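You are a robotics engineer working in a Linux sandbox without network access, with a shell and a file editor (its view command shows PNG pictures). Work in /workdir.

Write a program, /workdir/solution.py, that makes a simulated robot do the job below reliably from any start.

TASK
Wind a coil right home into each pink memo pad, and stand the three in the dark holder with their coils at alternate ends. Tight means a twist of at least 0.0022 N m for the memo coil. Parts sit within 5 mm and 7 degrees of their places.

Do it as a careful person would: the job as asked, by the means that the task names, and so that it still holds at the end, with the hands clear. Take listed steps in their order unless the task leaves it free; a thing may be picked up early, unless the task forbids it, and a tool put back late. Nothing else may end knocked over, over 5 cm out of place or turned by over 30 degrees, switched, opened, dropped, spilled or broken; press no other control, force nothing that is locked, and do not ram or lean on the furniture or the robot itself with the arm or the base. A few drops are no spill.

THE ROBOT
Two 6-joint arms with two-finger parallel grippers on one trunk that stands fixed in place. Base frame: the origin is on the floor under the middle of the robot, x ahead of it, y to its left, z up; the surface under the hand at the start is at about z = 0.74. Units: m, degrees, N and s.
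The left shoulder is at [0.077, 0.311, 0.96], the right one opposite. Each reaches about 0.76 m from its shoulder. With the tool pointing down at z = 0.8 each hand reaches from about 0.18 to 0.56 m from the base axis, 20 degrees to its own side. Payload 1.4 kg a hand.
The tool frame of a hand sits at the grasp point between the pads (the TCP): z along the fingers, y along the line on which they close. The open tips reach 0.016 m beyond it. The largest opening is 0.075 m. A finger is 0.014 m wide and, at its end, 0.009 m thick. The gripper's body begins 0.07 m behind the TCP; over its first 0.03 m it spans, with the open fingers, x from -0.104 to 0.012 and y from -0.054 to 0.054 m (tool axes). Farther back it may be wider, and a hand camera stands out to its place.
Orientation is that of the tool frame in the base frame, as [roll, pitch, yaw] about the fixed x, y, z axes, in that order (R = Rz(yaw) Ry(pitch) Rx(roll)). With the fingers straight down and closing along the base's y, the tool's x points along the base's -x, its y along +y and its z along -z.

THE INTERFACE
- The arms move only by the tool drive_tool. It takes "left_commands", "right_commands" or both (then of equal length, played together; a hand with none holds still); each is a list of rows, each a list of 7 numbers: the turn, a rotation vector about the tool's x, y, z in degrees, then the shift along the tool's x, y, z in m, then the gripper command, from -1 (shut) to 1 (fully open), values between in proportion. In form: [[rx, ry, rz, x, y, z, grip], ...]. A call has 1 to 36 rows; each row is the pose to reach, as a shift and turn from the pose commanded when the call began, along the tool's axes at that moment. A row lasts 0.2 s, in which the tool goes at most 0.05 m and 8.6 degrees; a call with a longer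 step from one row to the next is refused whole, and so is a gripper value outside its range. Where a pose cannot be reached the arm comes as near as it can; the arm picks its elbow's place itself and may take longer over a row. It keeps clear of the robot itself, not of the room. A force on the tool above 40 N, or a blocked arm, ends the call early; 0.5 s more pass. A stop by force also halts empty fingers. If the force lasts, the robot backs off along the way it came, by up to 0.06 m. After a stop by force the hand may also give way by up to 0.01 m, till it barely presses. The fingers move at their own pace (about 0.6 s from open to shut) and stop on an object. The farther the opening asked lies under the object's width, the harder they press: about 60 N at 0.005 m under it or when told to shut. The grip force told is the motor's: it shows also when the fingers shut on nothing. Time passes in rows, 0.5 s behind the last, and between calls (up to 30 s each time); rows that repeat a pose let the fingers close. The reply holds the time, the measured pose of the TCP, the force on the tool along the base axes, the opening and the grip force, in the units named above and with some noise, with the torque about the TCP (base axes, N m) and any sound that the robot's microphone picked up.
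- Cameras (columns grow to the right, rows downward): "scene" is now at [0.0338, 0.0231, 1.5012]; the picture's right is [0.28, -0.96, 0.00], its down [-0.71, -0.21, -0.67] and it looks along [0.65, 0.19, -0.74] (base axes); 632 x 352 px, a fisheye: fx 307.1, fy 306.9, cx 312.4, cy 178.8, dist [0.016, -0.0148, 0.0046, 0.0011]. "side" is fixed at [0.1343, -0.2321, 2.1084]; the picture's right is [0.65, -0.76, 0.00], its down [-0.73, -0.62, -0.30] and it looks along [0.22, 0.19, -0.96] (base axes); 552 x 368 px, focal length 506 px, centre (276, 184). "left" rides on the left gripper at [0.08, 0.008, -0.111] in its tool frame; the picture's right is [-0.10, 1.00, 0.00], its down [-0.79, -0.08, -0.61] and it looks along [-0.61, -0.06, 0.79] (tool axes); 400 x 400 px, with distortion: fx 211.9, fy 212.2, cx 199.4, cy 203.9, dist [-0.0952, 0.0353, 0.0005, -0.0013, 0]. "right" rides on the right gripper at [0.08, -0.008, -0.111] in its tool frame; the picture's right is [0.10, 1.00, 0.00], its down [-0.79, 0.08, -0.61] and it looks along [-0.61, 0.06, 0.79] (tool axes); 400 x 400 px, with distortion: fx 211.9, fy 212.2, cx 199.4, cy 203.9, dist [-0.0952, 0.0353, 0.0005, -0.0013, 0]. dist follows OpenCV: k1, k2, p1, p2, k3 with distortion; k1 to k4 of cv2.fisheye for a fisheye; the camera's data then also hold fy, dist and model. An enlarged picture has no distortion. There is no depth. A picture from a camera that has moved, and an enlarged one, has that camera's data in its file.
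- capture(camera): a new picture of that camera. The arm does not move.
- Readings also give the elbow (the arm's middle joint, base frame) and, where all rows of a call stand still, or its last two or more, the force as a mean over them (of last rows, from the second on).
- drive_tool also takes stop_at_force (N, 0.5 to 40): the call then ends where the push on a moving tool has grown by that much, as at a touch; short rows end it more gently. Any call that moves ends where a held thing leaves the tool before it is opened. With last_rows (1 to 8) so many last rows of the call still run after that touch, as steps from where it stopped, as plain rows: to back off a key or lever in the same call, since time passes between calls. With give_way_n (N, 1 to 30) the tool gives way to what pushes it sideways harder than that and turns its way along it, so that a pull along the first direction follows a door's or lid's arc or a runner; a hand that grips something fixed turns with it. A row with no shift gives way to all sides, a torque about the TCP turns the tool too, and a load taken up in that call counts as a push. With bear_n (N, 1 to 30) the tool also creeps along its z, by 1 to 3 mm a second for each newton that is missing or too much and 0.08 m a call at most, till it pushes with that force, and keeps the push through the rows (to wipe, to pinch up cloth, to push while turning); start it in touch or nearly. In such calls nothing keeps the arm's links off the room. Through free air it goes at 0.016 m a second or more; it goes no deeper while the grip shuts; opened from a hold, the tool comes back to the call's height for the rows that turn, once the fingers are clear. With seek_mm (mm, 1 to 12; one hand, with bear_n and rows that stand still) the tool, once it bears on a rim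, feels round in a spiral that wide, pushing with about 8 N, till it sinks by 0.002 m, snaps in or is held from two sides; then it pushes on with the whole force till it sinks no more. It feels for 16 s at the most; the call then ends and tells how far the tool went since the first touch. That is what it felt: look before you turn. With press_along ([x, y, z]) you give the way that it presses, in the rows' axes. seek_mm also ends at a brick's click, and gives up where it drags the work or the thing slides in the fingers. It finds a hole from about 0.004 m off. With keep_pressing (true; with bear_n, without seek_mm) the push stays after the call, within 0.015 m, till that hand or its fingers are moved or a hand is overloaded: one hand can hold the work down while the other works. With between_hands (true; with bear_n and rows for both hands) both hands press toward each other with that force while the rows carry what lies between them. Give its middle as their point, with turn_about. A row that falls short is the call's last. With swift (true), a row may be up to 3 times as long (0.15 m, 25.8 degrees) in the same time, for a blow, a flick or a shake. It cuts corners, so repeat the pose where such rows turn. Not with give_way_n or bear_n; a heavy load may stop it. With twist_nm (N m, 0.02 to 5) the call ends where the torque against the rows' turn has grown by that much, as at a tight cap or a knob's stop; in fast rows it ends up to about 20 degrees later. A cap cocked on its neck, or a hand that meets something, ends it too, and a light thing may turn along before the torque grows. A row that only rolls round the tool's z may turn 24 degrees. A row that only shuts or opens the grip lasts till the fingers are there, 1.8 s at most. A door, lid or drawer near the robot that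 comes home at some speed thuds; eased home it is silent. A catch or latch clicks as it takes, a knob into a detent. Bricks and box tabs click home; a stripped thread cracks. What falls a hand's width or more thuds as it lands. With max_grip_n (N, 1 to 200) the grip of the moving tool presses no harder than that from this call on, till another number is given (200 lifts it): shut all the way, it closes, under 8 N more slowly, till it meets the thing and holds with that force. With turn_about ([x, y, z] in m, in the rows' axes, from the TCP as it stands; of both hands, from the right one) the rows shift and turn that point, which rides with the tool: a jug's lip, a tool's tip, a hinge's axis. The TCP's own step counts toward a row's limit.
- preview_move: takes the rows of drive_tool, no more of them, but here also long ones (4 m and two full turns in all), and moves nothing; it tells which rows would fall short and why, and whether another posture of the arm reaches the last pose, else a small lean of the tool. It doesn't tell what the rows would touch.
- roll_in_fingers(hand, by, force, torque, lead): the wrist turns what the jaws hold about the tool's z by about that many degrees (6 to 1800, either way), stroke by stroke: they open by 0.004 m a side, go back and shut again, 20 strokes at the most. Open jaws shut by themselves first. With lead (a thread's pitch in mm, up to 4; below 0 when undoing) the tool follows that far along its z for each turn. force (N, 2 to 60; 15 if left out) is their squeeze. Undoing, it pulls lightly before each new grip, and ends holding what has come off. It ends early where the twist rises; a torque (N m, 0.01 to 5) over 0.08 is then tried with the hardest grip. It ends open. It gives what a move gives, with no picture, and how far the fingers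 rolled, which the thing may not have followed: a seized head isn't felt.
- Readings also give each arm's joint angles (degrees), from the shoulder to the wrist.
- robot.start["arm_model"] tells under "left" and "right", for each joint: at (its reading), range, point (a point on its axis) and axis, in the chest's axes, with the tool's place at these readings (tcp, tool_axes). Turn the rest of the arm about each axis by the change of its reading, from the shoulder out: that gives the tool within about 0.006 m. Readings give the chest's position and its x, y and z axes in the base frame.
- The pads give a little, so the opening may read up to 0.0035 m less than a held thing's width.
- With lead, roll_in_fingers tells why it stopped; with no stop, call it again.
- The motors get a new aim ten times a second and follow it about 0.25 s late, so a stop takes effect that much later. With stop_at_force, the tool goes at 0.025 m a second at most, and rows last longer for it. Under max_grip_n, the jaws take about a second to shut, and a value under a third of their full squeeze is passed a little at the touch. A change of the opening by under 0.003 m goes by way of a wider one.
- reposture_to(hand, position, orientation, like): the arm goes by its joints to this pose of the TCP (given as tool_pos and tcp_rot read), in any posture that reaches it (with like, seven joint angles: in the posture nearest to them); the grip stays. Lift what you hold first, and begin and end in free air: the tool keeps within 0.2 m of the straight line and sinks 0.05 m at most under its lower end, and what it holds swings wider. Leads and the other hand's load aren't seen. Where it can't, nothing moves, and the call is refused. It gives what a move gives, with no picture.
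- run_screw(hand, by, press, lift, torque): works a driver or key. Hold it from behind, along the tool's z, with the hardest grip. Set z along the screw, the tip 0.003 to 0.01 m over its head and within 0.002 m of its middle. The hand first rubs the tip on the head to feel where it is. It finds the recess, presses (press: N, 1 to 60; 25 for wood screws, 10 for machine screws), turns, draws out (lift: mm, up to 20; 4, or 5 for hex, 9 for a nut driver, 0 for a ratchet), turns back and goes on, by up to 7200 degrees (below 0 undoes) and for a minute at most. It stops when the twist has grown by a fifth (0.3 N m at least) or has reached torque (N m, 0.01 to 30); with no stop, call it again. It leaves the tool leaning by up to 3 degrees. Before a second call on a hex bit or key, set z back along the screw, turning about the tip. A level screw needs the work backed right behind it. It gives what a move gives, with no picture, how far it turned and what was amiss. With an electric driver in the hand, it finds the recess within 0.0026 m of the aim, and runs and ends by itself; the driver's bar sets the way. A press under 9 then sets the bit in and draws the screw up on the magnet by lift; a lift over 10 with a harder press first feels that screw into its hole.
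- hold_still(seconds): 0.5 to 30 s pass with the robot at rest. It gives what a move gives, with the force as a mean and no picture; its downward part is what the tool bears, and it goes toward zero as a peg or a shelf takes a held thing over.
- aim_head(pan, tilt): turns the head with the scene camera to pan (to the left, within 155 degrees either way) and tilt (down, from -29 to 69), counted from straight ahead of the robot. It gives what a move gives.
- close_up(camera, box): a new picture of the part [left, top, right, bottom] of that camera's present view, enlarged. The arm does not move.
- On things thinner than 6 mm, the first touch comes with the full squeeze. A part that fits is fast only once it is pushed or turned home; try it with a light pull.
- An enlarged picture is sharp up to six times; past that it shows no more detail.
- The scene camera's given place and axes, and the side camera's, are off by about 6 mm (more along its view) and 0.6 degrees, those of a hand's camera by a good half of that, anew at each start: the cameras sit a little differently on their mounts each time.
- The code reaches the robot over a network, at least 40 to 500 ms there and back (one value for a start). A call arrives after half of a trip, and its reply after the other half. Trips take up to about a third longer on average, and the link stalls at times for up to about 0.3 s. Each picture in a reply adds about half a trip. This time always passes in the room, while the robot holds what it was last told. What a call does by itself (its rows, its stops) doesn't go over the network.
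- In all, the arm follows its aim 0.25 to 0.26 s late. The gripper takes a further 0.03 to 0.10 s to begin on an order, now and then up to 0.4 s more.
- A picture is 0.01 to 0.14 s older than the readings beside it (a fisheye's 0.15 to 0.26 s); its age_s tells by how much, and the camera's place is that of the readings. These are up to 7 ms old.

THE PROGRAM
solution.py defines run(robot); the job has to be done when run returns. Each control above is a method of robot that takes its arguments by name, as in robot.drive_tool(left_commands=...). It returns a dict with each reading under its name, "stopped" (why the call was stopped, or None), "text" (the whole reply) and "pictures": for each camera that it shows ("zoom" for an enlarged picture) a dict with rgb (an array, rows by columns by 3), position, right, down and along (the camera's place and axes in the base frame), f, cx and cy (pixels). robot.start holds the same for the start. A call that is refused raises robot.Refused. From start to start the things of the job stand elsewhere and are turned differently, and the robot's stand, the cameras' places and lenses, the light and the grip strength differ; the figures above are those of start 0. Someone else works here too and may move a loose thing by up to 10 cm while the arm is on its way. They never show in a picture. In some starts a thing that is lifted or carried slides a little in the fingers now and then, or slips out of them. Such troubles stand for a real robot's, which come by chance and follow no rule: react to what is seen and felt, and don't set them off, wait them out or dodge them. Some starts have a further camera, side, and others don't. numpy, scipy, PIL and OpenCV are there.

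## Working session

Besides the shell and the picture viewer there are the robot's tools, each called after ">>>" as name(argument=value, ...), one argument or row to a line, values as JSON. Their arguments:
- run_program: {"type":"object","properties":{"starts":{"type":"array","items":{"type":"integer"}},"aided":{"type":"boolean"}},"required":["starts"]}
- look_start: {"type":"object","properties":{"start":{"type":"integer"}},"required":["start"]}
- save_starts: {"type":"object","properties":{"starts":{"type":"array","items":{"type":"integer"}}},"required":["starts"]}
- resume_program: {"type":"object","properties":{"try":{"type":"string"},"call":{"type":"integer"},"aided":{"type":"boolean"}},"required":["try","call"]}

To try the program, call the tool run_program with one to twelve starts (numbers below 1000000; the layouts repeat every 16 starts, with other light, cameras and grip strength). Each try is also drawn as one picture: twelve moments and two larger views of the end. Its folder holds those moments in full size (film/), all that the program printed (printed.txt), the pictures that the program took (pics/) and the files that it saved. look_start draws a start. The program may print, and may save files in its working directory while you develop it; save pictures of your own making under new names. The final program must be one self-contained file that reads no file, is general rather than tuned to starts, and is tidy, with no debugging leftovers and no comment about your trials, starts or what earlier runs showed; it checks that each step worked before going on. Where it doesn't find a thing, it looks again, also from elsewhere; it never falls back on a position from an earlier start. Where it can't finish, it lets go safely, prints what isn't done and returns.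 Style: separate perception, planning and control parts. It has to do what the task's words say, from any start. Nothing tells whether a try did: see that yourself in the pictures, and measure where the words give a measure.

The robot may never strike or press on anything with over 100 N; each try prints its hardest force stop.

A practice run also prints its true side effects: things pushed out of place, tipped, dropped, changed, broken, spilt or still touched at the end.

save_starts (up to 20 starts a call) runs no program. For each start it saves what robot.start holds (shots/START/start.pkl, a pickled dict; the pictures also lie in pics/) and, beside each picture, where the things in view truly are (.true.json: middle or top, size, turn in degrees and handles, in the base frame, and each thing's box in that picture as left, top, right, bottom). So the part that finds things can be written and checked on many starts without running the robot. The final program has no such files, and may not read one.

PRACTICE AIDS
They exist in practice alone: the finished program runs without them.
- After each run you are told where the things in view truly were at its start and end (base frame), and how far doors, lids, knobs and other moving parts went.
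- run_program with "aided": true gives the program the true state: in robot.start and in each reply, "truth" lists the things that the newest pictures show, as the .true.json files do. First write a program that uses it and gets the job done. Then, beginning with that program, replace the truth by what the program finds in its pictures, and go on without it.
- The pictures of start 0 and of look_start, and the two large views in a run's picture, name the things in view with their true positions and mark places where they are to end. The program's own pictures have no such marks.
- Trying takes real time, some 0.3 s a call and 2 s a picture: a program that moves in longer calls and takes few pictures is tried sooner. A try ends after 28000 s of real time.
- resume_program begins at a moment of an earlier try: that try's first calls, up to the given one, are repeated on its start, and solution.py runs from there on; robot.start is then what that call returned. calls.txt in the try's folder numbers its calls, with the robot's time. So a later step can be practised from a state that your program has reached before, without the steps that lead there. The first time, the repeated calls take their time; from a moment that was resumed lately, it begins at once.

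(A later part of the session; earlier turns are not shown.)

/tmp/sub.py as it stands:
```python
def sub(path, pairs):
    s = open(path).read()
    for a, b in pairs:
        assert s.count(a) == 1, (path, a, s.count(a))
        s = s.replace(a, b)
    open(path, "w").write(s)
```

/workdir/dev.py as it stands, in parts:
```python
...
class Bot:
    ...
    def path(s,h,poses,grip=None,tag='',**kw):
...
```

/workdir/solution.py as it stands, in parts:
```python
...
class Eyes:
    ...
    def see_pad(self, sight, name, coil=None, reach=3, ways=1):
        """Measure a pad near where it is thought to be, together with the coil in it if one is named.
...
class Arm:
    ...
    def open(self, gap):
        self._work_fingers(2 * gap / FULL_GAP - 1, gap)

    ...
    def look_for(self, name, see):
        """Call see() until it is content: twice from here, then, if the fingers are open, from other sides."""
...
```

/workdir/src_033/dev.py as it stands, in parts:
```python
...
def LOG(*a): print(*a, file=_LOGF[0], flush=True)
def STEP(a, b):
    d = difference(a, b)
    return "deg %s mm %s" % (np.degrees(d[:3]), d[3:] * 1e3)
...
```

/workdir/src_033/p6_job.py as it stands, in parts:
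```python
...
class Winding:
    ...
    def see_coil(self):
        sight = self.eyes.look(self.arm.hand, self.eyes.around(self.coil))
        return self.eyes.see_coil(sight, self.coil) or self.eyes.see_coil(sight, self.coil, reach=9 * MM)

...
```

```bash
cd /workdir && sed -n 961,1400p final_v2.py
```

```text
        sight = self.capture(hand, points)
        if not self.world.observe(sight):
            covariance = self.world.covariance.copy()
            self.world.loosen(hand, 0.7)
            if self.world.observe(sight, search=0.07):
                self.enlarge(sight, points)
            else:
                self.world.covariance = covariance
        return sight

    def survey(self):
        """Find the three fixtures with the head's camera."""
        sight = self.capture("scene")
        plates = find_plates(sight.views[0], sight.pose)
        if len(plates) < len(FIXTURES):
            return False
        self.world.set_out(plates)
        for name in FIXTURES:
            self.enlarge(sight, self.around(name, 15 * MM))
        return self.world.observe(sight, search=0.02, each=0.35)

    def around(self, name, margin=5 * MM):
        """The corners of a box round a thing."""
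        if name in COILS:
            low, high = np.array([-COIL_RADIUS, -COIL_RADIUS, 0]), np.array([COIL_RADIUS, COIL_RADIUS, COIL_LENGTH])
        else:
            shape = FIXTURES.get(name, PAD)
            low, high = shape.low[0], shape.high[0]
        return carry(self.world.pose(name), list(product(*zip(low - margin, high + margin))))

    def _expect_pad(self, name, reach):
        """Where a pad may be on what bears it: poses, the likeliest first; the pivot of its freedom; the doubt."""
        bearer, relative = self.world.things[name]
        along = [shift(x=x * MM) for x in (0, *range(-reach, reach + 1, 6))]
        if bearer in HANDS:
            pivot = carry(inverse(relative), (0, 0, PINCH)) * (1, 0, 1)
            square = swung(relative[:3, 1], (0, np.sign(relative[1, 1]), 0)) @ frame(relative[:3, :3])
            pose = self.world.pose(bearer) @ shift(z=PINCH) @ square @ shift(*-pivot)
            slides = [shift(z=z * MM) for z in (0, -3.75, -7.5, -11.25, -15, -18.75, 3.75)]
            poses = [pose @ step @ slide for step, slide in product(along, slides)]
            return poses, pivot, spread((1, 1.5, 1), (1.5 * MM, 1.5 * MM, 2 * MM))
        poses = [self.world.pose(name) @ step for step in along]
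        if not stands(relative):
            return poses, np.array([0, 0, PAD_HEIGHT / 2]), spread((5, 4, 3), (5 * MM, 2.5 * MM, 5 * MM))
        if bearer == "table":
            doubt = spread((0.7, 0.7, 5), (6 * MM, 6 * MM, 1.5 * MM))
        else:
            doubt = spread((1.5, 0.3, 1), (3 * MM, 1.5 * MM, 0.2 * MM))
        return [self.world.standing(pose) for pose in poses], np.zeros(3), doubt

    def see_pad(self, sight, name, coil=None, reach=3, ways=1):
        """Measure a pad near where it is thought to be, together with the coil in it if one is named.

        With its coil, it is sought up to reach millimetres along itself, and so many ways round.
        """
        poses, pivot, doubt = self._expect_pad(name, reach)
        camera, scene = self.world.camera(sight), self.world.scene(sight, without=name)
        guesses = [inverse(camera) @ pose @ flip for pose, flip in product(poses, PAD_FLIPS[:ways])]
        if coil is None:
            pose = fit_pad(sight.views, scene, guesses[:1], pivot, doubt)
        else:
            pose = fit_pad(sight.views, scene, guesses, pivot, doubt, self.world.things[coil][1],
                           self.world.bearer(name) in HANDS)
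        if pose is not None:
            self.world.put(name, self.world.bearer(name), camera @ pose)
        return pose is not None

    def search(self, name):
        """Look with the head's camera for a pad far round its last place."""
        world = self.world
        grid = level_grid((*world.pose(name)[:2, 3], world.pose("table")[2, 3]), 0.16, 0.16, 1.5 * MM)
        grid[..., 2] += PLATE * world.over_plates(grid)
        free = np.all([beyond(world.pose(pad), PAD.high[0], grid) > 12 * MM for pad in PADS if pad != name], axis=0)
        sight = self.capture("scene", grid.reshape(-1, 3))
        before = world.things[name]
        for pose in find_loose_pads(sight.views[-1], world.camera(sight), grid, free):
            world.put_down(name, pose)
            self.enlarge(sight, self.around(name, 25 * MM))
            reach, ways = (33, 2) if stands(pose) else (3, 4)
            if self.see_pad(sight, name, world.borne_by(name), reach, ways):
                return
        world.things[name] = before

    def see_coil(self, sight, name, reach=4.5 * MM):
        """Measure a coil near where it is thought to be."""
        camera = self.world.camera(sight)
        pose = fit_coil(sight.views[-1], self.world.scene(sight), inverse(camera) @ self.world.pose(name), reach)
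        if pose is not None:
            self.world.put(name, self.world.bearer(name), camera @ pose)
        return pose is not None


# ---------------------------------------------------------------------------
# Planning
# ---------------------------------------------------------------------------

FINGERS_DOWN = turn("y", 180)
SIDE = {"left": 1, "right": -1}
COIL_PINCH, PAD_PINCH = 15 * MM, 20 * MM  # how far below its top a thing is held

Strokes = namedtuple("Strokes", "lean first last")
Move = namedtuple("Move", "hand grip path")  # the grip in a pad's frame, and the poses that the pad goes through


def hand_at(point, yaw, lean, roll=0.0):
    """The tool pose that pinches at a point; its fingers lean from straight down towards the yaw."""
    return upright(point, yaw) @ turn("x", roll) @ turn("y", -lean) @ FINGERS_DOWN @ shift(z=-PINCH)


def hand_terms(pose):
    """The point, yaw, lean and roll that give a tool pose."""
    yaw, roll, pitch = Rotation.from_matrix((pose @ FINGERS_DOWN)[:3, :3]).as_euler("ZXY", degrees=True)
    return np.r_[carry(pose, (0, 0, PINCH)), yaw, -pitch, roll]


def glide(start, goal, step, degrees=7.5):
    """Evenly spaced poses after start up to goal. The yaw never goes round behind the hand."""
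    first, last = hand_terms(start), hand_terms(goal)
    swing = abs(last - first)[3:]
    way = np.linalg.norm((last - first)[:3])
    count = int(np.ceil(max(1, way / step, np.hypot(swing[0] + swing[2], swing[1]) / degrees)))
    return [hand_at(terms[:3], *terms[3:]) for terms in np.linspace(first, last, count + 1)[1:]]


def winding(start, axis, degrees, room=np.inf):
    """Poses after start that turn clockwise about an upright axis and follow the pitch as far as there is room."""
    angles = np.linspace(0, degrees, int(degrees / 7.5) + 2)[1:]
    return [upright((*axis[:2], -min(angle / 360 * COIL_PITCH, room)), -angle) @ shift(*-axis[:2]) @ start
            for angle in angles]


def raised(pose, height):
    return shift(z=height) @ pose


def tipped(place, face, degrees):
    """A pad's pose when it is tipped from a standing place about its foot; face (1 or -1) is the side that goes up."""
    return place @ shift(z=COIL_RADIUS * np.sin(np.radians(degrees))) @ turn("x", face * degrees)


def coil_end_grip(face):
    """A grip with the very fingertips on the free end of a lying pad's coil, leaning back for the tip."""
    end = THREAD @ shift(z=COIL_HOME + COIL_LENGTH - 6 * MM)
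    return end @ turn("x", -90 * face) @ hand_at((0, 0, 5.5 * MM), -90 * face, -25)


def edge_grip(face, yaw, lean):
    """A grip with the very fingertips on the foot and the top edge of a lying pad."""
    return shift(z=PAD_HEIGHT / 2) @ turn("x", -90 * face) @ hand_at((0, 0, (4 + lean / 12) * MM), yaw, lean)


class Planner:
    """Chooses hand poses that the arms can reach."""

    SPARE = 4.0
    STRAIGHTEST_ELBOW = np.radians(32)

    def __init__(self, world):
        self.world = world
        self.missed = {hand: [] for hand in HANDS}  # poses that an arm fell short of in free air

    def joints_for(self, hand, pose):
        """The joint readings at which the tool is truly at a pose, or None if there are none."""
        chain, errors = self.world.chains[hand], self.world.joint_errors(hand)
        seed = chain.home.copy()
        offset, home = pose[:2, 3] - chain.points[0, :2], chain.points[3, :2] - chain.points[0, :2]
        swing = np.arctan2(offset[1], offset[0]) - np.arctan2(home[1], home[0])
        seed[0] += swing * chain.axes[0, 2]
        seed[5] += (np.radians(hand_terms(pose)[3] - hand_terms(chain.home_tool)[3]) - swing) * chain.axes[5, 2]
        joints = chain.solve(pose, seed)
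        return None if joints is None else joints - errors

    def reaches(self, hand, *poses):
        for pose in poses:
            joints = self.joints_for(hand, pose)
            if (joints is None or self.world.chains[hand].margin(joints) < self.SPARE
                    or joints[2] < self.STRAIGHTEST_ELBOW):
                return False
        return True

    def command(self, hand, pose):
        """The pose to ask for, in the robot's own readings, so that the tool truly gets to a pose."""
        joints = self.joints_for(hand, pose)
        if joints is None:
            raise Trouble(f"the {hand} hand cannot reach {np.round(pose[:3, 3], 3)}")
        return self.world.chains[hand].tool(joints)

    def parking(self, hand):
        return hand_at((0.27, SIDE[hand] * 0.46, 0.97), 0, 0)

    def view_of(self, hand, point, yaw, lean, distance):
        """A pose from which the hand's camera sees a point, or None."""
        for slant in range(lean, 46, 10):
            pose = hand_at(point, yaw, slant) @ shift(z=-distance)
            if self.reaches(hand, pose):
                return pose
        return None

    def strokes(self, hand, thread):
        """Lean, first yaw and last yaw of the best winding stroke about a pad's thread."""
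        ends = [carry(thread, (0, 0, height)) for height in (PAD_HEIGHT + 14 * MM, PAD_HEIGHT + COIL_LENGTH)]
        options = []
        for lean in (15, 20, 25, 30):
            first = None
            for yaw in range(90, -131, -10):
                if not self.reaches(hand, *(hand_at(point, yaw, lean) for point in ends)):
                    first = None
                    continue
                first = yaw if first is None else first
                options.append((min(first - yaw, 200) - 4 * lean, -abs(first + yaw + 40), lean, first, yaw))
        if not options or max(options)[3] - max(options)[4] < 60:
            raise Trouble("a pad is out of reach for winding")
        return Strokes(*max(options)[2:])

    def entry_yaw(self, hand, thread, strokes):
        """The yaw at which to bring a coil over a thread."""
        lean, first, last = strokes
        point = carry(thread, (0, 0, PAD_HEIGHT + COIL_LENGTH + 5 * MM))
        for yaw in range(min(first, 40), last + 80, -10):
            if self.reaches(hand, hand_at(point, yaw, lean)):
                return yaw
        return min(first, last + 90)

    def coil_grip(self, hand, coil, lean):
        """The tool pose at which to take a standing coil."""
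        point = carry(coil, (0, 0, COIL_LENGTH - COIL_PINCH))
        for slant, yaw in product((lean, lean + 5), (20, -20, 0, -45, 45, -70)):
            grip = hand_at(point, yaw, slant)
            if self.reaches(hand, grip, raised(grip, 85 * MM)):
                return grip
        raise Trouble("a coil is out of reach")

    def pad_grip(self, hand, pad, place):
        """A grip across a pad's faces, in the pad's frame, that serves both where it is and at a place.

        With its wide side towards the coil (yaw 180) the hand leans and keeps away, so as not to touch it.
        """
        for lean, yaw in ((10, 0), (15, 0), (20, 0), (20, 180), (25, 0), (25, 180), (30, 180)):
            grip = hand_at((10 * MM if yaw else 0, 0, PAD_HEIGHT - PAD_PINCH), yaw, lean)
            if self.reaches(hand, *(raised(pose @ grip, height) for pose in (pad, place) for height in (0, 55 * MM))):
                return grip
        return None

    def cloth_places(self, yaws=(-80, -100, -60, -40, -20, 0, 100, 80, 120, 140, 160, 180)):
        """Poses for a pad on the free cloth in front of the fixtures."""
        x, z = self.world.pose("rack")[0, 3] - 0.165, self.world.pose("table")[2, 3]
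        return [upright((x, y, z), yaw) for y, yaw in product((0.02, 0.06, -0.02, 0.1, -0.1), yaws)]

    def passing(self, pad, slot):
        """Which hand can stand a pad where on the cloth, for the right hand to take it on to a slot."""
        for place, hand in product(self.cloth_places(), HANDS):
            if self.pad_grip(hand, pad, place) is not None and self.pad_grip("right", place, slot) is not None:
                return hand, place
        raise Trouble("there is no way to pass a pad on to the holder")

    def resting_place(self, hand, grip):
        """Where on the cloth a hand can stand the pad that it holds with that grip."""
        for place in self.cloth_places():
            if self.reaches(hand, place @ grip, raised(place @ grip, 55 * MM)):
                return place
        raise Trouble("there is no place to stand a pad")

    def can_make(self, move, obstacles):
        """Whether a hand reaches along a move and above it, clear of obstacles and of the robot's trunk."""
        poses = [raised(pose @ move.grip, height) for pose, height in product(move.path, (0, 45 * MM))]
        if any(within(pose, missed, 30 * MM, 15) for pose, missed in product(poses, self.missed[move.hand])):
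            return False
        return all(carry(pose, HAND_ROOM.points)[:, 0].min() > TRUNK_FRONT
                   and not HAND_ROOM.holds_any(carry(inverse(pose), obstacles))
                   for pose in poses) and self.reaches(move.hand, *poses)

    def tipping(self, pad, obstacles):
        """The move that tips a pad up on its foot where it lies, or None."""
        face, place = np.sign(pad[2, 1]), self.world.pose("table") @ levelled(pad)
        path = [tipped(place, face, degrees) for degrees in (90, 70, 50, 30, 15, 0)]
        if not within(pad, path[0], 6 * MM, 6):
            return None
        moves = (Move(hand, coil_end_grip(face), path) for hand in HANDS)
        return next((move for move in moves if self.can_make(move, obstacles)), None)

    def shifting(self, pad, obstacles):
        """The move that takes a lying pad to where it can be tipped up or, failing that, turns it half way."""
        face = np.sign(pad[2, 1])
        along = [tipped(place, face, 90) for place in self.cloth_places((0, 180, 20, -20, 160, -160))]
        across = [tipped(place, face, 90) for place in self.cloth_places((90, -90))]
        goals = [goal for goal in along if self.tipping(goal, obstacles)] + across
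        for goal, lean, hand, yaw in product(goals, (0, 15, 30), HANDS, (0, 180)):
            move = Move(hand, edge_grip(face, yaw, lean), [pad, goal])
            if self.can_make(move, obstacles):
                return move
        raise Trouble("a fallen pad is out of reach")

    def righting(self, name):
        """The moves that shift a lying pad to where a hand has room, and the one that tips it up there."""
        pad, obstacles, shifts = self.world.pose(name), self.world.obstacles(name), []
        while len(shifts) < 3:
            tip = self.tipping(pad, obstacles)
            if tip is not None:
                return shifts, tip
            shifts.append(self.shifting(pad, obstacles))
            pad = shifts[-1].path[-1]
        raise Trouble(f"there is no way to stand {name} up")


# ---------------------------------------------------------------------------
# Control
# ---------------------------------------------------------------------------

FULL_GAP = 75 * MM
CLEAR_HEIGHT = 0.14  # above the table
BRISK, STEADY, GENTLE, CREEPING = 30 * MM, 12 * MM, 6 * MM, 2 * MM  # per row
TOUCH, CONTACT = 3.5, 6.0  # newtons

# The fingers slip on a coil that is home at many times the twist that makes it tight.
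Grip = namedtuple("Grip", "width force")
GRIPS = {**dict.fromkeys(COILS, Grip(COIL_WIDTH, 8)), **dict.fromkeys(PADS, Grip(PAD_THICKNESS, 20)),
         "the fallen pad": Grip(PAD_HEIGHT, 20), "the fallen pad's coil": Grip(COIL_WIDTH, 20)}


class Arm:
    """Drives one arm to true poses; the planner turns those into the robot's own."""

    def __init__(self, robot, hand, world, planner):
        self.robot, self.hand, self.world, self.planner = robot, hand, world, planner
        self.aim = world.arms[hand].tool
        self.grip = 2 * min(world.arms[hand].gap, FULL_GAP) / FULL_GAP - 1
        self.force = np.zeros(3)

    @property
    def pose(self):
        return self.world.pose(self.hand)

    @property
    def gap(self):
        return self.world.arms[self.hand].gap

    @property
    def is_shut(self):
        return self.grip == -1

    @property
    def pressing(self):
        return np.linalg.norm(self.force) > CONTACT

    def _drive(self, aims, **options):
        """Play poses as rows, each relative to the aim at which its call begins."""
        for first in range(0, len(aims), 36):
            batch = aims[first:first + 36]
            steps = [inverse(self.aim) @ aim for aim in batch]
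            rows = [[*Rotation.from_matrix(step[:3, :3]).as_rotvec(degrees=True).tolist(),
                     *step[:3, 3].tolist(), float(self.grip)] for step in steps]
            reply = self.robot.drive_tool(**{f"{self.hand}_commands": rows}, **options)
            self.world.note(reply)
            self.force = np.array(reply.get(f"{self.hand}_mean force", reply[f"{self.hand}_ft_force"]))
            self.aim, reading = batch[-1], self.world.arms[self.hand].tool
            if reply["stopped"] or not (self.pressing or within(self.aim, reading, 6 * MM, 2)):
                self.aim = reading
            if reply["stopped"]:
                raise Trouble(f"the {self.hand} arm was stopped: {reply['stopped']}")

    def follow(self, poses):
        """Go through true poses, passing over any on the way that are out of reach."""
        aims = [self.aim]
        for pose in [pose for pose in poses[:-1] if self.planner.joints_for(self.hand, pose) is not None] + poses[-1:]:
            aims += glide(aims[-1], self.planner.command(self.hand, pose), 45 * MM, 8.2)
        self._drive(aims[1:] + aims[-1:])

    def go(self, *goals, step=BRISK):
        """Go along straight legs through some poses, by at most step in a row."""
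        for legs, tolerance in ((goals, 6 * MM), (goals[-1:], 12 * MM)):
            poses = [self.pose @ inverse(self.world.arms[self.hand].tool) @ self.aim]
            for goal in legs:
                poses += glide(poses[-1], goal, step)
            self.follow(poses[1:])
            if within(self.pose, goals[-1], 12 * MM if self.pressing else tolerance):
                return
            if self.pressing:
                raise Trouble(f"the {self.hand} hand met something on its way")
        self.planner.missed[self.hand].append(goals[-1])
        raise Trouble(f"the {self.hand} hand did not get to where it was sent")

    def travel(self, goal):
        """Take the empty hand over the top of everything to a pose."""
        level = self.world.pose("table")[2, 3] + CLEAR_HEIGHT
        rise, drop = (raised(pose, max(0.0, level - pose[2, 3])) for pose in (self.pose, goal))
        self.go(rise, drop, goal)

    def park(self):
        self.travel(self.planner.parking(self.hand))

    def rise(self, height, step=GENTLE):
        self.go(raised(self.pose, height), step=step)

    def settle(self, goal, tolerance, about=None):
        """Lead the aim on until the readings agree with a pose nearby, or the hand meets something.

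        The tolerance holds at the origin and along the axes of a pose that rides with the tool.
        """
        lever = np.eye(4) if about is None else inverse(goal) @ about
        wanted = self.planner.command(self.hand, goal) @ lever
        for _ in range(10):
            miss = difference(inverse(self.world.arms[self.hand].tool @ lever) @ wanted, np.eye(4))
            if self.pressing or (abs(miss) < tolerance).all():
                return
            aim = self.aim @ lever @ nudge(0.7 * miss * (abs(miss) > tolerance / 2)) @ inverse(lever)
            self._drive(glide(self.aim, aim, STEADY) + [aim])

    def creep(self, way):
        """A short straight move of the aim, which keeps the lead that it has been given."""
        step = difference(*(self.planner.command(self.hand, pose) for pose in (shift(*way) @ self.pose, self.pose)))
        count = int(np.linalg.norm(way) / CREEPING) + 1
        aims = [displaced(self.aim, part * step) for part in np.linspace(0, 1, count + 1)[1:]]
        self._drive(aims + aims[-1:] * 3)

    def touch_down(self, depth, slack=15 * MM):
        """Lower what is held until it bears, which should be after about that depth."""
        free, start = min(self.force[2], 1.0), self.pose[2, 3]
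        step = depth - 1 * MM
        while self.force[2] - free < TOUCH:
            if start - self.pose[2, 3] > depth + slack:
                raise Trouble(f"the {self.hand} hand met nothing to set its load on")
            self.creep((0, 0, -max(step, 1.5 * MM)))
            step = 0.0

    def _work_fingers(self, grip, gap, **options):
        """Give the fingers an order, and more time if they are late in getting to a gap."""
        self.grip = grip
        for _ in range(2):
            self._drive([self.aim] * 2, **options)
            if abs(self.gap - gap) < 3 * MM:
                return

    def open(self, gap):
        self._work_fingers(2 * gap / FULL_GAP - 1, gap)

    def release(self):
        self.open(self.gap + 14 * MM)

    def shut_on(self, name):
        self._work_fingers(-1.0, GRIPS[name].width, max_grip_n=GRIPS[name].force)
```

```bash
cd /workdir && sed -n 1401,1900p final_v2.py
```

```text
        self.check_grip(name)

    def holds(self, name):
        return abs(self.gap - GRIPS[name].width) < 3 * MM

    def check_grip(self, name):
        if not self.holds(name):
            raise Trouble(f"{name} is not between the fingers")

    def look_for(self, name, see):
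        """Call see() until it is content: twice from here, then, if the fingers are open, from other sides."""
        if see() or see():
            return
        if not self.is_shut:
            x, y, z, yaw, lean, _ = hand_terms(self.pose)
            for swing in (30, -30, 60):
                pose = hand_at((x, y, z + 10 * MM), yaw + swing, lean)
                if self.planner.reaches(self.hand, pose):
                    self.go(pose, step=STEADY)
                    if see():
                        return
        raise Trouble(f"{name} was not found")


# ---------------------------------------------------------------------------
# The job: winding the coils
# ---------------------------------------------------------------------------

COIL_GAP, PAD_GAP = 28 * MM, 22 * MM
NEAR_ENOUGH = spread(0.8, 0.8 * MM)
OVER_THREAD = spread(0.8, (0.5 * MM, 0.5 * MM, 1.2 * MM))
OVER_SLOT = spread((0.6, 0.8, 0.2), (1.2 * MM, 0.25 * MM, 1.5 * MM))


class Winding:
    """Takes one coil off its peg and winds it home into a pad that stands in the rack."""

    def __init__(self, arm, eyes, coil, pad):
        self.arm, self.eyes, self.world, self.planner = arm, eyes, arm.world, arm.planner
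        self.coil, self.pad = coil, pad

    @property
    def thread(self):
        return self.world.pose(self.pad) @ THREAD

    @property
    def on_thread(self):
        """The coil's pose in the frame of the thread."""
        return inverse(self.thread) @ self.world.pose(self.coil)

    @property
    def degrees_left(self):
        return (self.on_thread[2, 3] - COIL_HOME) / COIL_PITCH * 360

    def run(self):
        strokes = self.planner.strokes(self.arm.hand, self.thread)
        if self.world.bearer(self.coil) not in (self.arm.hand, self.pad):
            self.take(strokes.lean)
        if self.world.bearer(self.coil) == self.arm.hand:
            self.enter(strokes)
        else:
            over = carry(self.world.pose(self.coil), (0, 0, COIL_LENGTH + 20 * MM))
            self.arm.travel(hand_at(over, (strokes.first + strokes.last) / 2, strokes.lean))
        self.wind(strokes)

    def see_coil(self):
        sight = self.eyes.look(self.arm.hand, self.eyes.around(self.coil))
        return self.eyes.see_coil(sight, self.coil) or self.eyes.see_coil(sight, self.coil, reach=9 * MM)

    def see_at_thread(self):
        end_of_pad = carry(self.world.pose(self.pad), [(-PAD_LENGTH / 2, 0, PAD_HEIGHT / 2), (0, 0, PAD_HEIGHT)])
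        sight = self.eyes.look(self.arm.hand, np.vstack([self.eyes.around(self.coil), end_of_pad]))
        seen = self.eyes.see_pad(sight, self.pad) and self.eyes.see_coil(sight, self.coil)
        return seen

    def look_at_thread(self):
        self.arm.look_for(f"{self.coil} at {self.pad}", self.see_at_thread)

    def take(self, lean):
        arm, coil = self.arm, self.coil
        arm.open(35 * MM)
        arm.travel(raised(self.planner.coil_grip(arm.hand, self.world.pose(coil), lean), 30 * MM))
        arm.look_for(coil, self.see_coil)
        grip = self.planner.coil_grip(arm.hand, self.world.pose(coil), lean)
        arm.go(grip, step=GENTLE)
        arm.settle(grip, NEAR_ENOUGH)
        arm.shut_on(coil)
        self.world.put(coil, arm.hand)
        arm.go(raised(grip, 35 * MM), step=GENTLE)
        arm.go(raised(grip, 85 * MM), step=STEADY)
        arm.check_grip(coil)
        self.see_coil()

    def holding_at(self, point, yaw):
        """The tool pose at that yaw which has the held coil upright, its foot at a point."""
        held = inverse(self.world.pose(self.coil)) @ self.arm.pose
        return upright(point, yaw - hand_terms(held)[3]) @ held

    def enter(self, strokes):
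        """Set the coil's end on the first hole and turn it in until it stands by itself."""
        arm, coil = self.arm, self.coil
        yaw = self.planner.entry_yaw(arm.hand, self.thread, strokes)

        def over_thread(height):
            return self.holding_at(carry(self.thread, (0, 0, PAD_HEIGHT)) + (0, 0, height), yaw)

        clear = raised(arm.pose, max(0.0, PAD_HEIGHT + 20 * MM - self.on_thread[2, 3]))
        arm.go(clear, over_thread(20 * MM), over_thread(14 * MM), step=STEADY)
        self.look_at_thread()
        self.world.centre_on(arm.hand, carry(self.world.pose(coil), (0, 0, COIL_LENGTH - COIL_PINCH)))
        arm.go(over_thread(3 * MM), step=CREEPING)
        for _ in range(4):
            arm.settle(over_thread(3 * MM), OVER_THREAD, self.world.pose(coil))
            self.look_at_thread()
            if np.linalg.norm(self.on_thread[:2, 3]) < 1 * MM:
                break
        seated = over_thread(COIL_SEATED - PAD_HEIGHT)
        try:
            arm.go(seated, step=CREEPING)
            arm.follow(winding(seated, self.world.pose(coil)[:3, 3], yaw - strokes.last))
            self.look_at_thread()
            if self.on_thread[2, 3] > COIL_SEATED or np.linalg.norm(self.on_thread[:2, 3]) > 3.5 * MM:
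                raise Trouble(f"{coil} did not enter {self.pad}")
        except Trouble:
            arm.go(seated, raised(seated, 15 * MM), step=CREEPING)
            raise
        self.world.put(coil, self.pad)

    def stroke(self, strokes, degrees):
        """Take a new grip on the coil, high enough to stay off the pad, turn it clockwise and let go."""
        turned = np.clip(self.degrees_left, 0, degrees)
        sink = turned / 360 * COIL_PITCH
        height = max(self.on_thread[2, 3] + COIL_LENGTH - COIL_PINCH, PAD_HEIGHT + 13.5 * MM + sink)
        point = carry(self.thread, (0, 0, height))
        grip = hand_at(point, strokes.last + degrees, strokes.lean)
        self.arm.go(grip)
        self.arm.settle(grip, spread(2, 2 * MM))
        self.arm.shut_on(self.coil)
        self.arm.follow(winding(grip, point, degrees, sink))
        self.arm.open(COIL_GAP)
        self.world.put(self.coil, self.pad, self.world.pose(self.coil) @ screwed(-turned))

    def wind(self, strokes):
        """Turn stroke by stroke until the coil stays put under the fingers, tighten it, and see that it is home."""
        advance = span = strokes.first - strokes.last
        self.arm.open(COIL_GAP)
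        self.look_at_thread()
        while advance > 0.4 * span:
            before = self.degrees_left
            for _ in range(int(np.clip(before / span - 1, 1, 3))):
                self.stroke(strokes, min(span, max(self.degrees_left, 0) + 100))
            self.look_at_thread()
            advance = before - self.degrees_left
        stopped_at = self.degrees_left
        self.stroke(strokes, 45)
        self.arm.rise(30 * MM, STEADY)
        self.look_at_thread()
        if stopped_at > 100 or self.degrees_left > 180:
            raise Trouble(f"{self.coil} stopped before it was home")
        home = upright((0, 0, self.on_thread[2, 3]), heading(self.on_thread)) @ screwed(-self.degrees_left)
        self.world.put(self.coil, self.pad, self.thread @ home)
        self.world.tight.add(self.coil)

    def put_back(self):
        """Return the held coil to its peg."""
        arm, peg = self.arm, self.world.pose("board") @ PEGS[self.coil]
        yaw = hand_terms(self.planner.coil_grip(arm.hand, peg, hand_terms(arm.pose)[4]))[3]
        arm.go(self.holding_at(carry(peg, (0, 0, 85 * MM)), yaw), step=STEADY)
        self.see_coil()
        over = self.holding_at(carry(peg, (0, 0, 35 * MM)), yaw)
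        arm.go(over, step=GENTLE)
        arm.settle(over, NEAR_ENOUGH)
        arm.touch_down(self.world.pose(self.coil)[2, 3] - peg[2, 3] - 2 * MM)
        self.world.put(self.coil, "board")


# ---------------------------------------------------------------------------
# The job: standing the pads in the holder
# ---------------------------------------------------------------------------

class Placing:
    """Brings one pad, with its coil, to its slot in the holder."""

    def __init__(self, arms, eyes, pad, slot):
        self.arms, self.eyes, self.world, self.planner = arms, eyes, eyes.world, arms["right"].planner
        self.pad, self.slot = pad, slot

    @property
    def pose(self):
        return self.world.pose(self.pad)

    @property
    def goal(self):
        return self.world.pose("holder") @ self.slot

    @property
    def offset(self):
        """The pad's pose in the frame of its slot."""
        return inverse(self.goal) @ self.pose

    @property
    def in_place(self):
        return self.world.bearer(self.pad) == "holder" and within(self.pose, self.goal, 4.5 * MM, 6)

    def run(self):
        left, right = self.arms["left"], self.arms["right"]
        if not stands(self.pose):
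            self.stand_up()
        if self.world.bearer(self.pad) == "holder" and abs(self.offset[1, 3]) < 3 * MM:
            self.approach(right, self.goal)
        else:
            if self.planner.pad_grip("right", self.pose, self.goal) is None:
                hand, place = self.planner.passing(self.pose, self.goal)
                (right if hand == "left" else left).park()
                self.take(self.arms[hand], place)
                self.stand_on_cloth(self.arms[hand], place)
                self.look(self.arms[hand])
            left.park()
            self.take(right, self.goal)
            self.enter_slot(right)
            self.slide_to_stop(right, 6 * MM)
        for _ in range(2):
            if abs(self.offset[0, 3]) > 3 * MM:
                self.take(right, self.goal)
                self.slide_to_stop(right, 3 * MM)
        if not self.in_place:
            raise Trouble(f"{self.pad} is not in its place in the holder")

    def see(self, arm):
        coil = self.world.borne_by(self.pad)
        sight = self.eyes.look(arm.hand, np.vstack([self.eyes.around(self.pad), self.eyes.around(coil)]))
        return any(self.eyes.see_pad(sight, self.pad, coil, reach) for reach in ((3,) if arm.is_shut else (9, 45)))

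    def look(self, arm):
        arm.look_for(self.pad, lambda: self.see(arm))

    def approach(self, arm, place):
        """Bring the open hand over the pad and measure it; gives a grip that also serves at a place."""
        grip = self.planner.pad_grip(arm.hand, self.pose, place)
        if grip is None:
            raise Trouble(f"{self.pad} is out of the {arm.hand} hand's reach")
        arm.open(PAD_GAP + 6 * MM * (self.world.bearer(self.pad) != "holder"))
        arm.travel(raised(self.pose @ grip, 55 * MM))
        self.look(arm)
        return grip

    def take(self, arm, place):
        grip = self.approach(arm, place)
        goal = self.pose @ grip
        if not within(arm.pose, goal, degrees=15):
            arm.go(raised(goal, 55 * MM), step=STEADY)
        arm.go(raised(goal, 35 * MM), goal, step=GENTLE)
        arm.settle(goal, NEAR_ENOUGH)
        arm.shut_on(self.pad)
        self.world.put(self.pad, arm.hand)

    def holding_at(self, arm, pose):
        """The tool pose that has the held pad at a pose."""
        return pose @ inverse(self.pose) @ arm.pose

    def bring_over(self, arm, place):
        """Carry the pad low and round the front of the fixtures, where it is seen how it hangs in the fingers."""
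        front, _, level = self.world.pose("rack")[:3, 3] + (-0.14, 0, WALL_HEIGHT + 18 * MM)
        legs = [upright((min(pose[0, 3], front), pose[1, 3], level), heading(pose)) for pose in (self.pose, place)]
        arm.rise(level - self.pose[2, 3])
        arm.go(*(self.holding_at(arm, pose) for pose in legs), step=20 * MM)
        arm.check_grip(self.pad)
        self.see(arm)
        arm.go(*(self.holding_at(arm, pose) for pose in (legs[-1], raised(place, level - place[2, 3]))), step=STEADY)

    def let_go(self, arm, bearer):
        self.world.put(self.pad, bearer)
        arm.release()
        arm.rise(55 * MM)

    def stand_on_cloth(self, arm, place):
        """The pad may have slid down in the fingers, so the cloth is found by touch."""
        self.bring_over(arm, place)
        over = self.holding_at(arm, raised(place, 12 * MM))
        arm.go(over, step=GENTLE)
        arm.settle(over, NEAR_ENOUGH)
        arm.touch_down(self.pose[2, 3] - place[2, 3] - 4 * MM)
        self.let_go(arm, "table")

    def take_lying(self, move, name):
        """Shut a hand on the fallen pad or on its coil; gives that hand's arm."""
        arm = self.arms[move.hand]
        arm.open(GRIPS[name].width + 12 * MM)
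        arm.travel(raised(self.pose @ move.grip, 45 * MM))
        self.look(arm)
        goal = self.pose @ move.grip
        arm.go(goal @ shift(z=-25 * MM), goal, step=GENTLE)
        arm.settle(goal, NEAR_ENOUGH)
        arm.shut_on(name)
        return arm

    def leave_lying(self, arm, pose):
        """Set the fallen pad down at a pose, let go and measure it."""
        arm.touch_down(2 * MM)
        self.world.put(self.pad, "table", pose)
        arm.release()
        arm.rise(45 * MM)
        self.look(arm)
        arm.park()

    def stand_up(self):
        """Lay the fallen pad where a hand has room, and tip it up on its foot by the end of its coil."""
        shifts, tip = self.planner.righting(self.pad)
        self.world.tight.clear()
        for move in shifts:
            arm, goal = self.take_lying(move, "the fallen pad"), move.path[-1] @ move.grip
            arm.rise(25 * MM)
            arm.go(raised(goal, 25 * MM), raised(goal, 4 * MM), step=STEADY)
            self.leave_lying(arm, move.path[-1])
        arm = self.take_lying(tip, "the fallen pad's coil")
        arm.go(*(raised(pose @ tip.grip, 1.5 * MM) for pose in tip.path[1:]), step=GENTLE)
        self.leave_lying(arm, tip.path[-1])

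    def line_up(self, arm, aside):
        """Hold the pad just above the slot's walls, short of the end stop and a little to one side."""
        def over_slot():
            return self.goal @ shift(-6 * MM, aside, WALL_HEIGHT + 6 * MM)

        arm.go(self.holding_at(arm, over_slot()), step=2 * CREEPING)
        for _ in range(5):
            arm.settle(self.holding_at(arm, over_slot()), OVER_SLOT, over_slot())
            self.look(arm)
            ends = carry(self.offset, [(-22 * MM, 0, 0), (PAD_LENGTH / 2, 0, 0)])
            if abs(ends[:, 1] - aside).max() < 0.4 * MM and ends[1, 0] < PAD_LENGTH / 2 - 3 * MM:
                return

    def enter_slot(self, arm):
        self.bring_over(arm, self.goal @ shift(x=-6 * MM))
        self.look(arm)
        self.world.centre_on(arm.hand, carry(self.pose, (0, 0, PAD_HEIGHT - PAD_PINCH)))
        for aside in (0, 0, 0.6, -0.6, 1.2, -1.2):
            self.line_up(arm, aside * MM)
            for height in (WALL_HEIGHT - 5 * MM, WALL_HEIGHT - 11 * MM):
                if not arm.pressing:
                    arm.creep((0, 0, height - self.offset[2, 3]))
            self.look(arm)
            if self.offset[2, 3] < WALL_HEIGHT - 7 * MM:
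                return
        raise Trouble(f"{self.pad} does not go into its slot")

    def slide_to_stop(self, arm, height):
        """Move the pad along its slot at that height, set it down and measure it."""
        x, _, z = self.offset[:3, 3]
        arm.creep(self.goal[:3, :3] @ (-0.5 * MM - x, 0, height - z))
        arm.touch_down(self.offset[2, 3] - 1 * MM)
        self.let_go(arm, "holder")
        self.look(arm)


# ---------------------------------------------------------------------------
# The job as a whole
# ---------------------------------------------------------------------------

class Job:
    TRIES = 5

    def __init__(self, robot):
        self.robot = robot
        self.mishaps = (Trouble, robot.Refused, np.linalg.LinAlgError)
        self.world = World(robot.start)
        self.eyes = Eyes(robot, self.world)
        self.planner = Planner(self.world)
        self.arms = {hand: Arm(robot, hand, self.world, self.planner) for hand in HANDS}
        self.windings = {coil: Winding(self.arms["left"], self.eyes, coil, pad) for coil, pad in zip(COILS, PADS)}
        self.placings = {pad: Placing(self.arms, self.eyes, pad, slot) for pad, slot in zip(PADS, HOLDER_SLOTS)}

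    def park(self):
        for arm in self.arms.values():
            arm.park()

    def find_fixtures(self):
        self.park()
        for pan, tilt in ((0, 55), (20, 50), (-20, 50), (0, 42), (0, 66)):
            self.robot.aim_head(pan=pan, tilt=tilt)
            self.world.note(self.robot.hold_still(seconds=0.5))
            if self.eyes.survey():
                return
        raise Trouble("the rack, the holder and the coils' board were not all found")

    def calibrate(self, arm, fixture):
        """Look at a fixture from several sides, to learn how the arm and its camera are off."""
        seen, point = 0, self.world.pose(fixture)[:3, 3]
        for yaw, lean, distance in ((0, 15, 0.17), (40, 25, 0.13), (-45, 15, 0.14), (-90, 25, 0.12), (-20, 35, 0.13),
                                    (20, 15, 0.2), (-60, 25, 0.19), (0, 35, 0.18), (-30, 5, 0.15)):
            pose = self.planner.view_of(arm.hand, point, yaw * SIDE[arm.hand], lean, distance)
            if pose is not None:
                arm.travel(pose)
                seen += self.world.observe(self.eyes.capture(arm.hand), search=0.06 if seen else 0.15)
            if seen == 5:
                return
        if seen < 3:
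            raise Trouble(f"the {arm.hand} hand's camera did not find the {fixture}")

    def put_away(self, arm):
        """Lower whatever a hand may still hold until it bears, and count it as fallen there."""
        held = self.world.borne_by(arm.hand)
        if held is not None:
            if arm.gap > 1 * MM:
                arm.touch_down(0.0, slack=0.12)
            self.world.let_fall(held)

    def clear(self, arm, keep_coil):
        """Leave a hand open above its work, with what it held standing safely."""
        held = self.world.borne_by(arm.hand)
        if held is not None and not arm.holds(held):
            self.put_away(arm)
        elif held in PADS:
            place = self.planner.resting_place(arm.hand, inverse(self.world.pose(held)) @ arm.pose)
            self.placings[held].stand_on_cloth(arm, place)
        elif held in COILS:
            if keep_coil:
                return
            self.windings[held].put_back()
        if arm.is_shut:
            arm.release()
        if arm.pose[2, 3] < self.world.pose("table")[2, 3] + CLEAR_HEIGHT + 20 * MM:
            with suppress(Trouble):
                arm.rise(40 * MM)

    def abandon(self, arm):
        """Free a hand for good: what it holds goes to a proper place or, failing that, is set down where it is."""
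        try:
            self.clear(arm, keep_coil=False)
        except self.mishaps:
            for step in (lambda: self.put_away(arm), arm.release):
                with suppress(*self.mishaps):
                    step()

    def recover(self, pad):
        """Clear the hands and, if a pad was on its way, look for it."""
        for arm in self.arms.values():
            self.clear(arm, keep_coil=True)
        if pad is not None:
            self.park()
            self.eyes.search(pad)

    def persist(self, step, *arguments, pad=None):
        """Do a step. After a mishap, recover and go on from there."""
        for attempt in range(1, self.TRIES + 1):
            try:
                if attempt > 1:
                    self.recover(pad)
                return step(*arguments)
            except self.mishaps as mishap:
                if attempt == self.TRIES:
                    raise
                print(f"Trying again: {mishap}")

    def work(self):
        left, right = self.arms["left"], self.arms["right"]
        self.persist(self.find_fixtures)
        self.persist(self.calibrate, right, "holder")
        self.persist(right.park)
        self.persist(self.calibrate, left, "rack")
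        for coil in COILS:
            self.persist(self.windings[coil].run)
        first, middle, last = PADS
        for pad in (first, last, middle):
            self.persist(self.placings[pad].run, pad=pad)
        for coil, pad in zip(COILS, PADS):
            if coil not in self.world.tight:
                self.persist(Winding(right, self.eyes, coil, pad).run)
        for pad in PADS:  # the work on its neighbours may have shifted a pad
            self.persist(self.placings[pad].run, pad=pad)

    def shortfalls(self):
        for coil, pad in zip(COILS, PADS):
            if coil not in self.world.tight:
                yield f"{coil} is not known to be wound home into {pad}"
            if pad not in self.world.things or not self.placings[pad].in_place:
                yield f"{pad} does not stand in its place in the holder"

    def run(self):
        try:
            self.work()
        except self.mishaps as mishap:
            print(f"Giving up: {mishap}")
            for arm in self.arms.values():
                self.abandon(arm)
        for arm in self.arms.values():
            with suppress(*self.mishaps):
                arm.park()
        missing = list(self.shortfalls())
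        print("Not done: " + "; ".join(missing) if missing else "Done: three bound pads stand in the holder.")


def run(robot):
    Job(robot).run()
```

```bash
cd /workdir && grep -n -A7 "def see_at_thread" src/*.py; cat src/faults2.py
```

```text
src/p6_job.py:49:    def see_at_thread(self):
src/p6_job.py-50-        end_of_pad = carry(self.world.pose(self.pad), [(-PAD_LENGTH / 2, 0, PAD_HEIGHT / 2), (0, 0, PAD_HEIGHT)])
src/p6_job.py-51-        sight = self.eyes.look(self.arm.hand, np.vstack([self.eyes.around(self.coil), end_of_pad]))
src/p6_job.py-52-        seen = self.eyes.see_pad(sight, self.pad) and self.eyes.see_coil(sight, self.coil)
src/p6_job.py-53-        LOG("   coil on thread", STEP(self.on_thread, np.eye(4)))
src/p6_job.py-54-        return seen
src/p6_job.py-55-
src/p6_job.py-56-    def look_at_thread(self):

# ---- development only: a drop on each pad's way ----
def _drop(arm):
    arm.open(24 * MM); arm.grip = -1.0; arm._drive([arm.aim] * 4)
    raise Trouble("injected drop")
def _inject(robot):
    rng = np.random.default_rng(int(abs(robot.start["right_tool_pos"][0]) * 1e6) + SEED)
    old = Placing.bring_over; count = {}
    nth = {pad: (0 if pad == "pad 1" else int(rng.integers(2))) for pad in PADS}
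    def bring_over(self, arm, place):
        count[self.pad] = count.get(self.pad, -1) + 1
        if count[self.pad] != nth[self.pad]: return old(self, arm, place)
        front, _, level = self.world.pose("rack")[:3, 3] + (-0.14, 0, WALL_HEIGHT + 18 * MM)
        legs = [upright((min(pose[0, 3], front), pose[1, 3], level), heading(pose)) for pose in (self.pose, place)]
        arm.rise(level - self.pose[2, 3])
        kind = rng.choice(KINDS); part = rng.uniform(0.05, 0.95)
        if kind == "tip":
            a, b = (hand_terms(self.holding_at(arm, p)) for p in legs)
            t = a + part * (b - a); roll = rng.choice([-20, 20])
            LOG("FAULT tip", self.pad, part, roll)
            arm.go(self.holding_at(arm, legs[0]), hand_at(t[:3], t[3], t[4], t[5] + roll), step=20 * MM)
            _drop(arm)
        poses = [arm.pose]
        for goal in legs + [raised(place, level - place[2, 3])]: poses += glide(poses[-1], self.holding_at(arm, goal), 20 * MM)
        k = int(part * (len(poses) - 1)) + 1
        LOG("FAULT slip", self.pad, k, len(poses), hand_terms(poses[k]))
        real = arm.robot
        class R:
            def drive_tool(s, **kw):
                key = arm.hand + "_commands"; rows = kw[key]
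                for row in rows[max(0, len(rows) - 5):]: row[6] = 2 * 13 / 75 - 1
                return real.drive_tool(**kw)
        if k > 5: arm.follow(poses[1:k - 3]); first = k - 3
        else: first = 1
        arm.robot = R()
        try: arm.follow(poses[first:k + 4])
        finally: arm.robot = real
        arm._drive([arm.aim] * 4)
        raise Trouble("injected slip" if arm.gap < 4 * MM else "injected slide")
    Placing.bring_over = bring_over
_run_dev = run
def run(robot):
    _inject(robot); _run_dev(robot)
SEED = 2; KINDS = ["tip", "slip"]
```

```bash
cd /workdir && python3 - <<'E'
import sys; sys.path.insert(0,'/tmp')
from sub import sub
sub('src/p6_job.py',[('''        seen = self.eyes.see_pad(sight, self.pad) and self.eyes.see_coil(sight, self.coil)
        LOG("   coil on thread", STEP(self.on_thread, np.eye(4)))
        return seen

    def look_at_thread(self):
        self.arm.look_for(f"{self.coil} at {self.pad}", self.see_at_thread)
''','''        return self.eyes.see_pad(sight, self.pad) and self.eyes.see_coil(sight, self.coil)

    def look_at_thread(self):
        self.arm.look_for(f"{self.coil} at {self.pad}", self.see_at_thread)
        LOG("   coil on thread", STEP(self.on_thread, np.eye(4)))
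''')])
sub('src/faults2.py',[('SEED = 2','SEED = 3')])
E
./dv.sh; ./build.sh solution.py src/dev.py src/faults2.py; python3 -c "import ast;ast.parse(open('/workdir/solution.py').read())"; tail -2 solution.py
```

```text
    _inject(robot); _run_dev(robot)
SEED = 3; KINDS = ["tip", "slip"]
```

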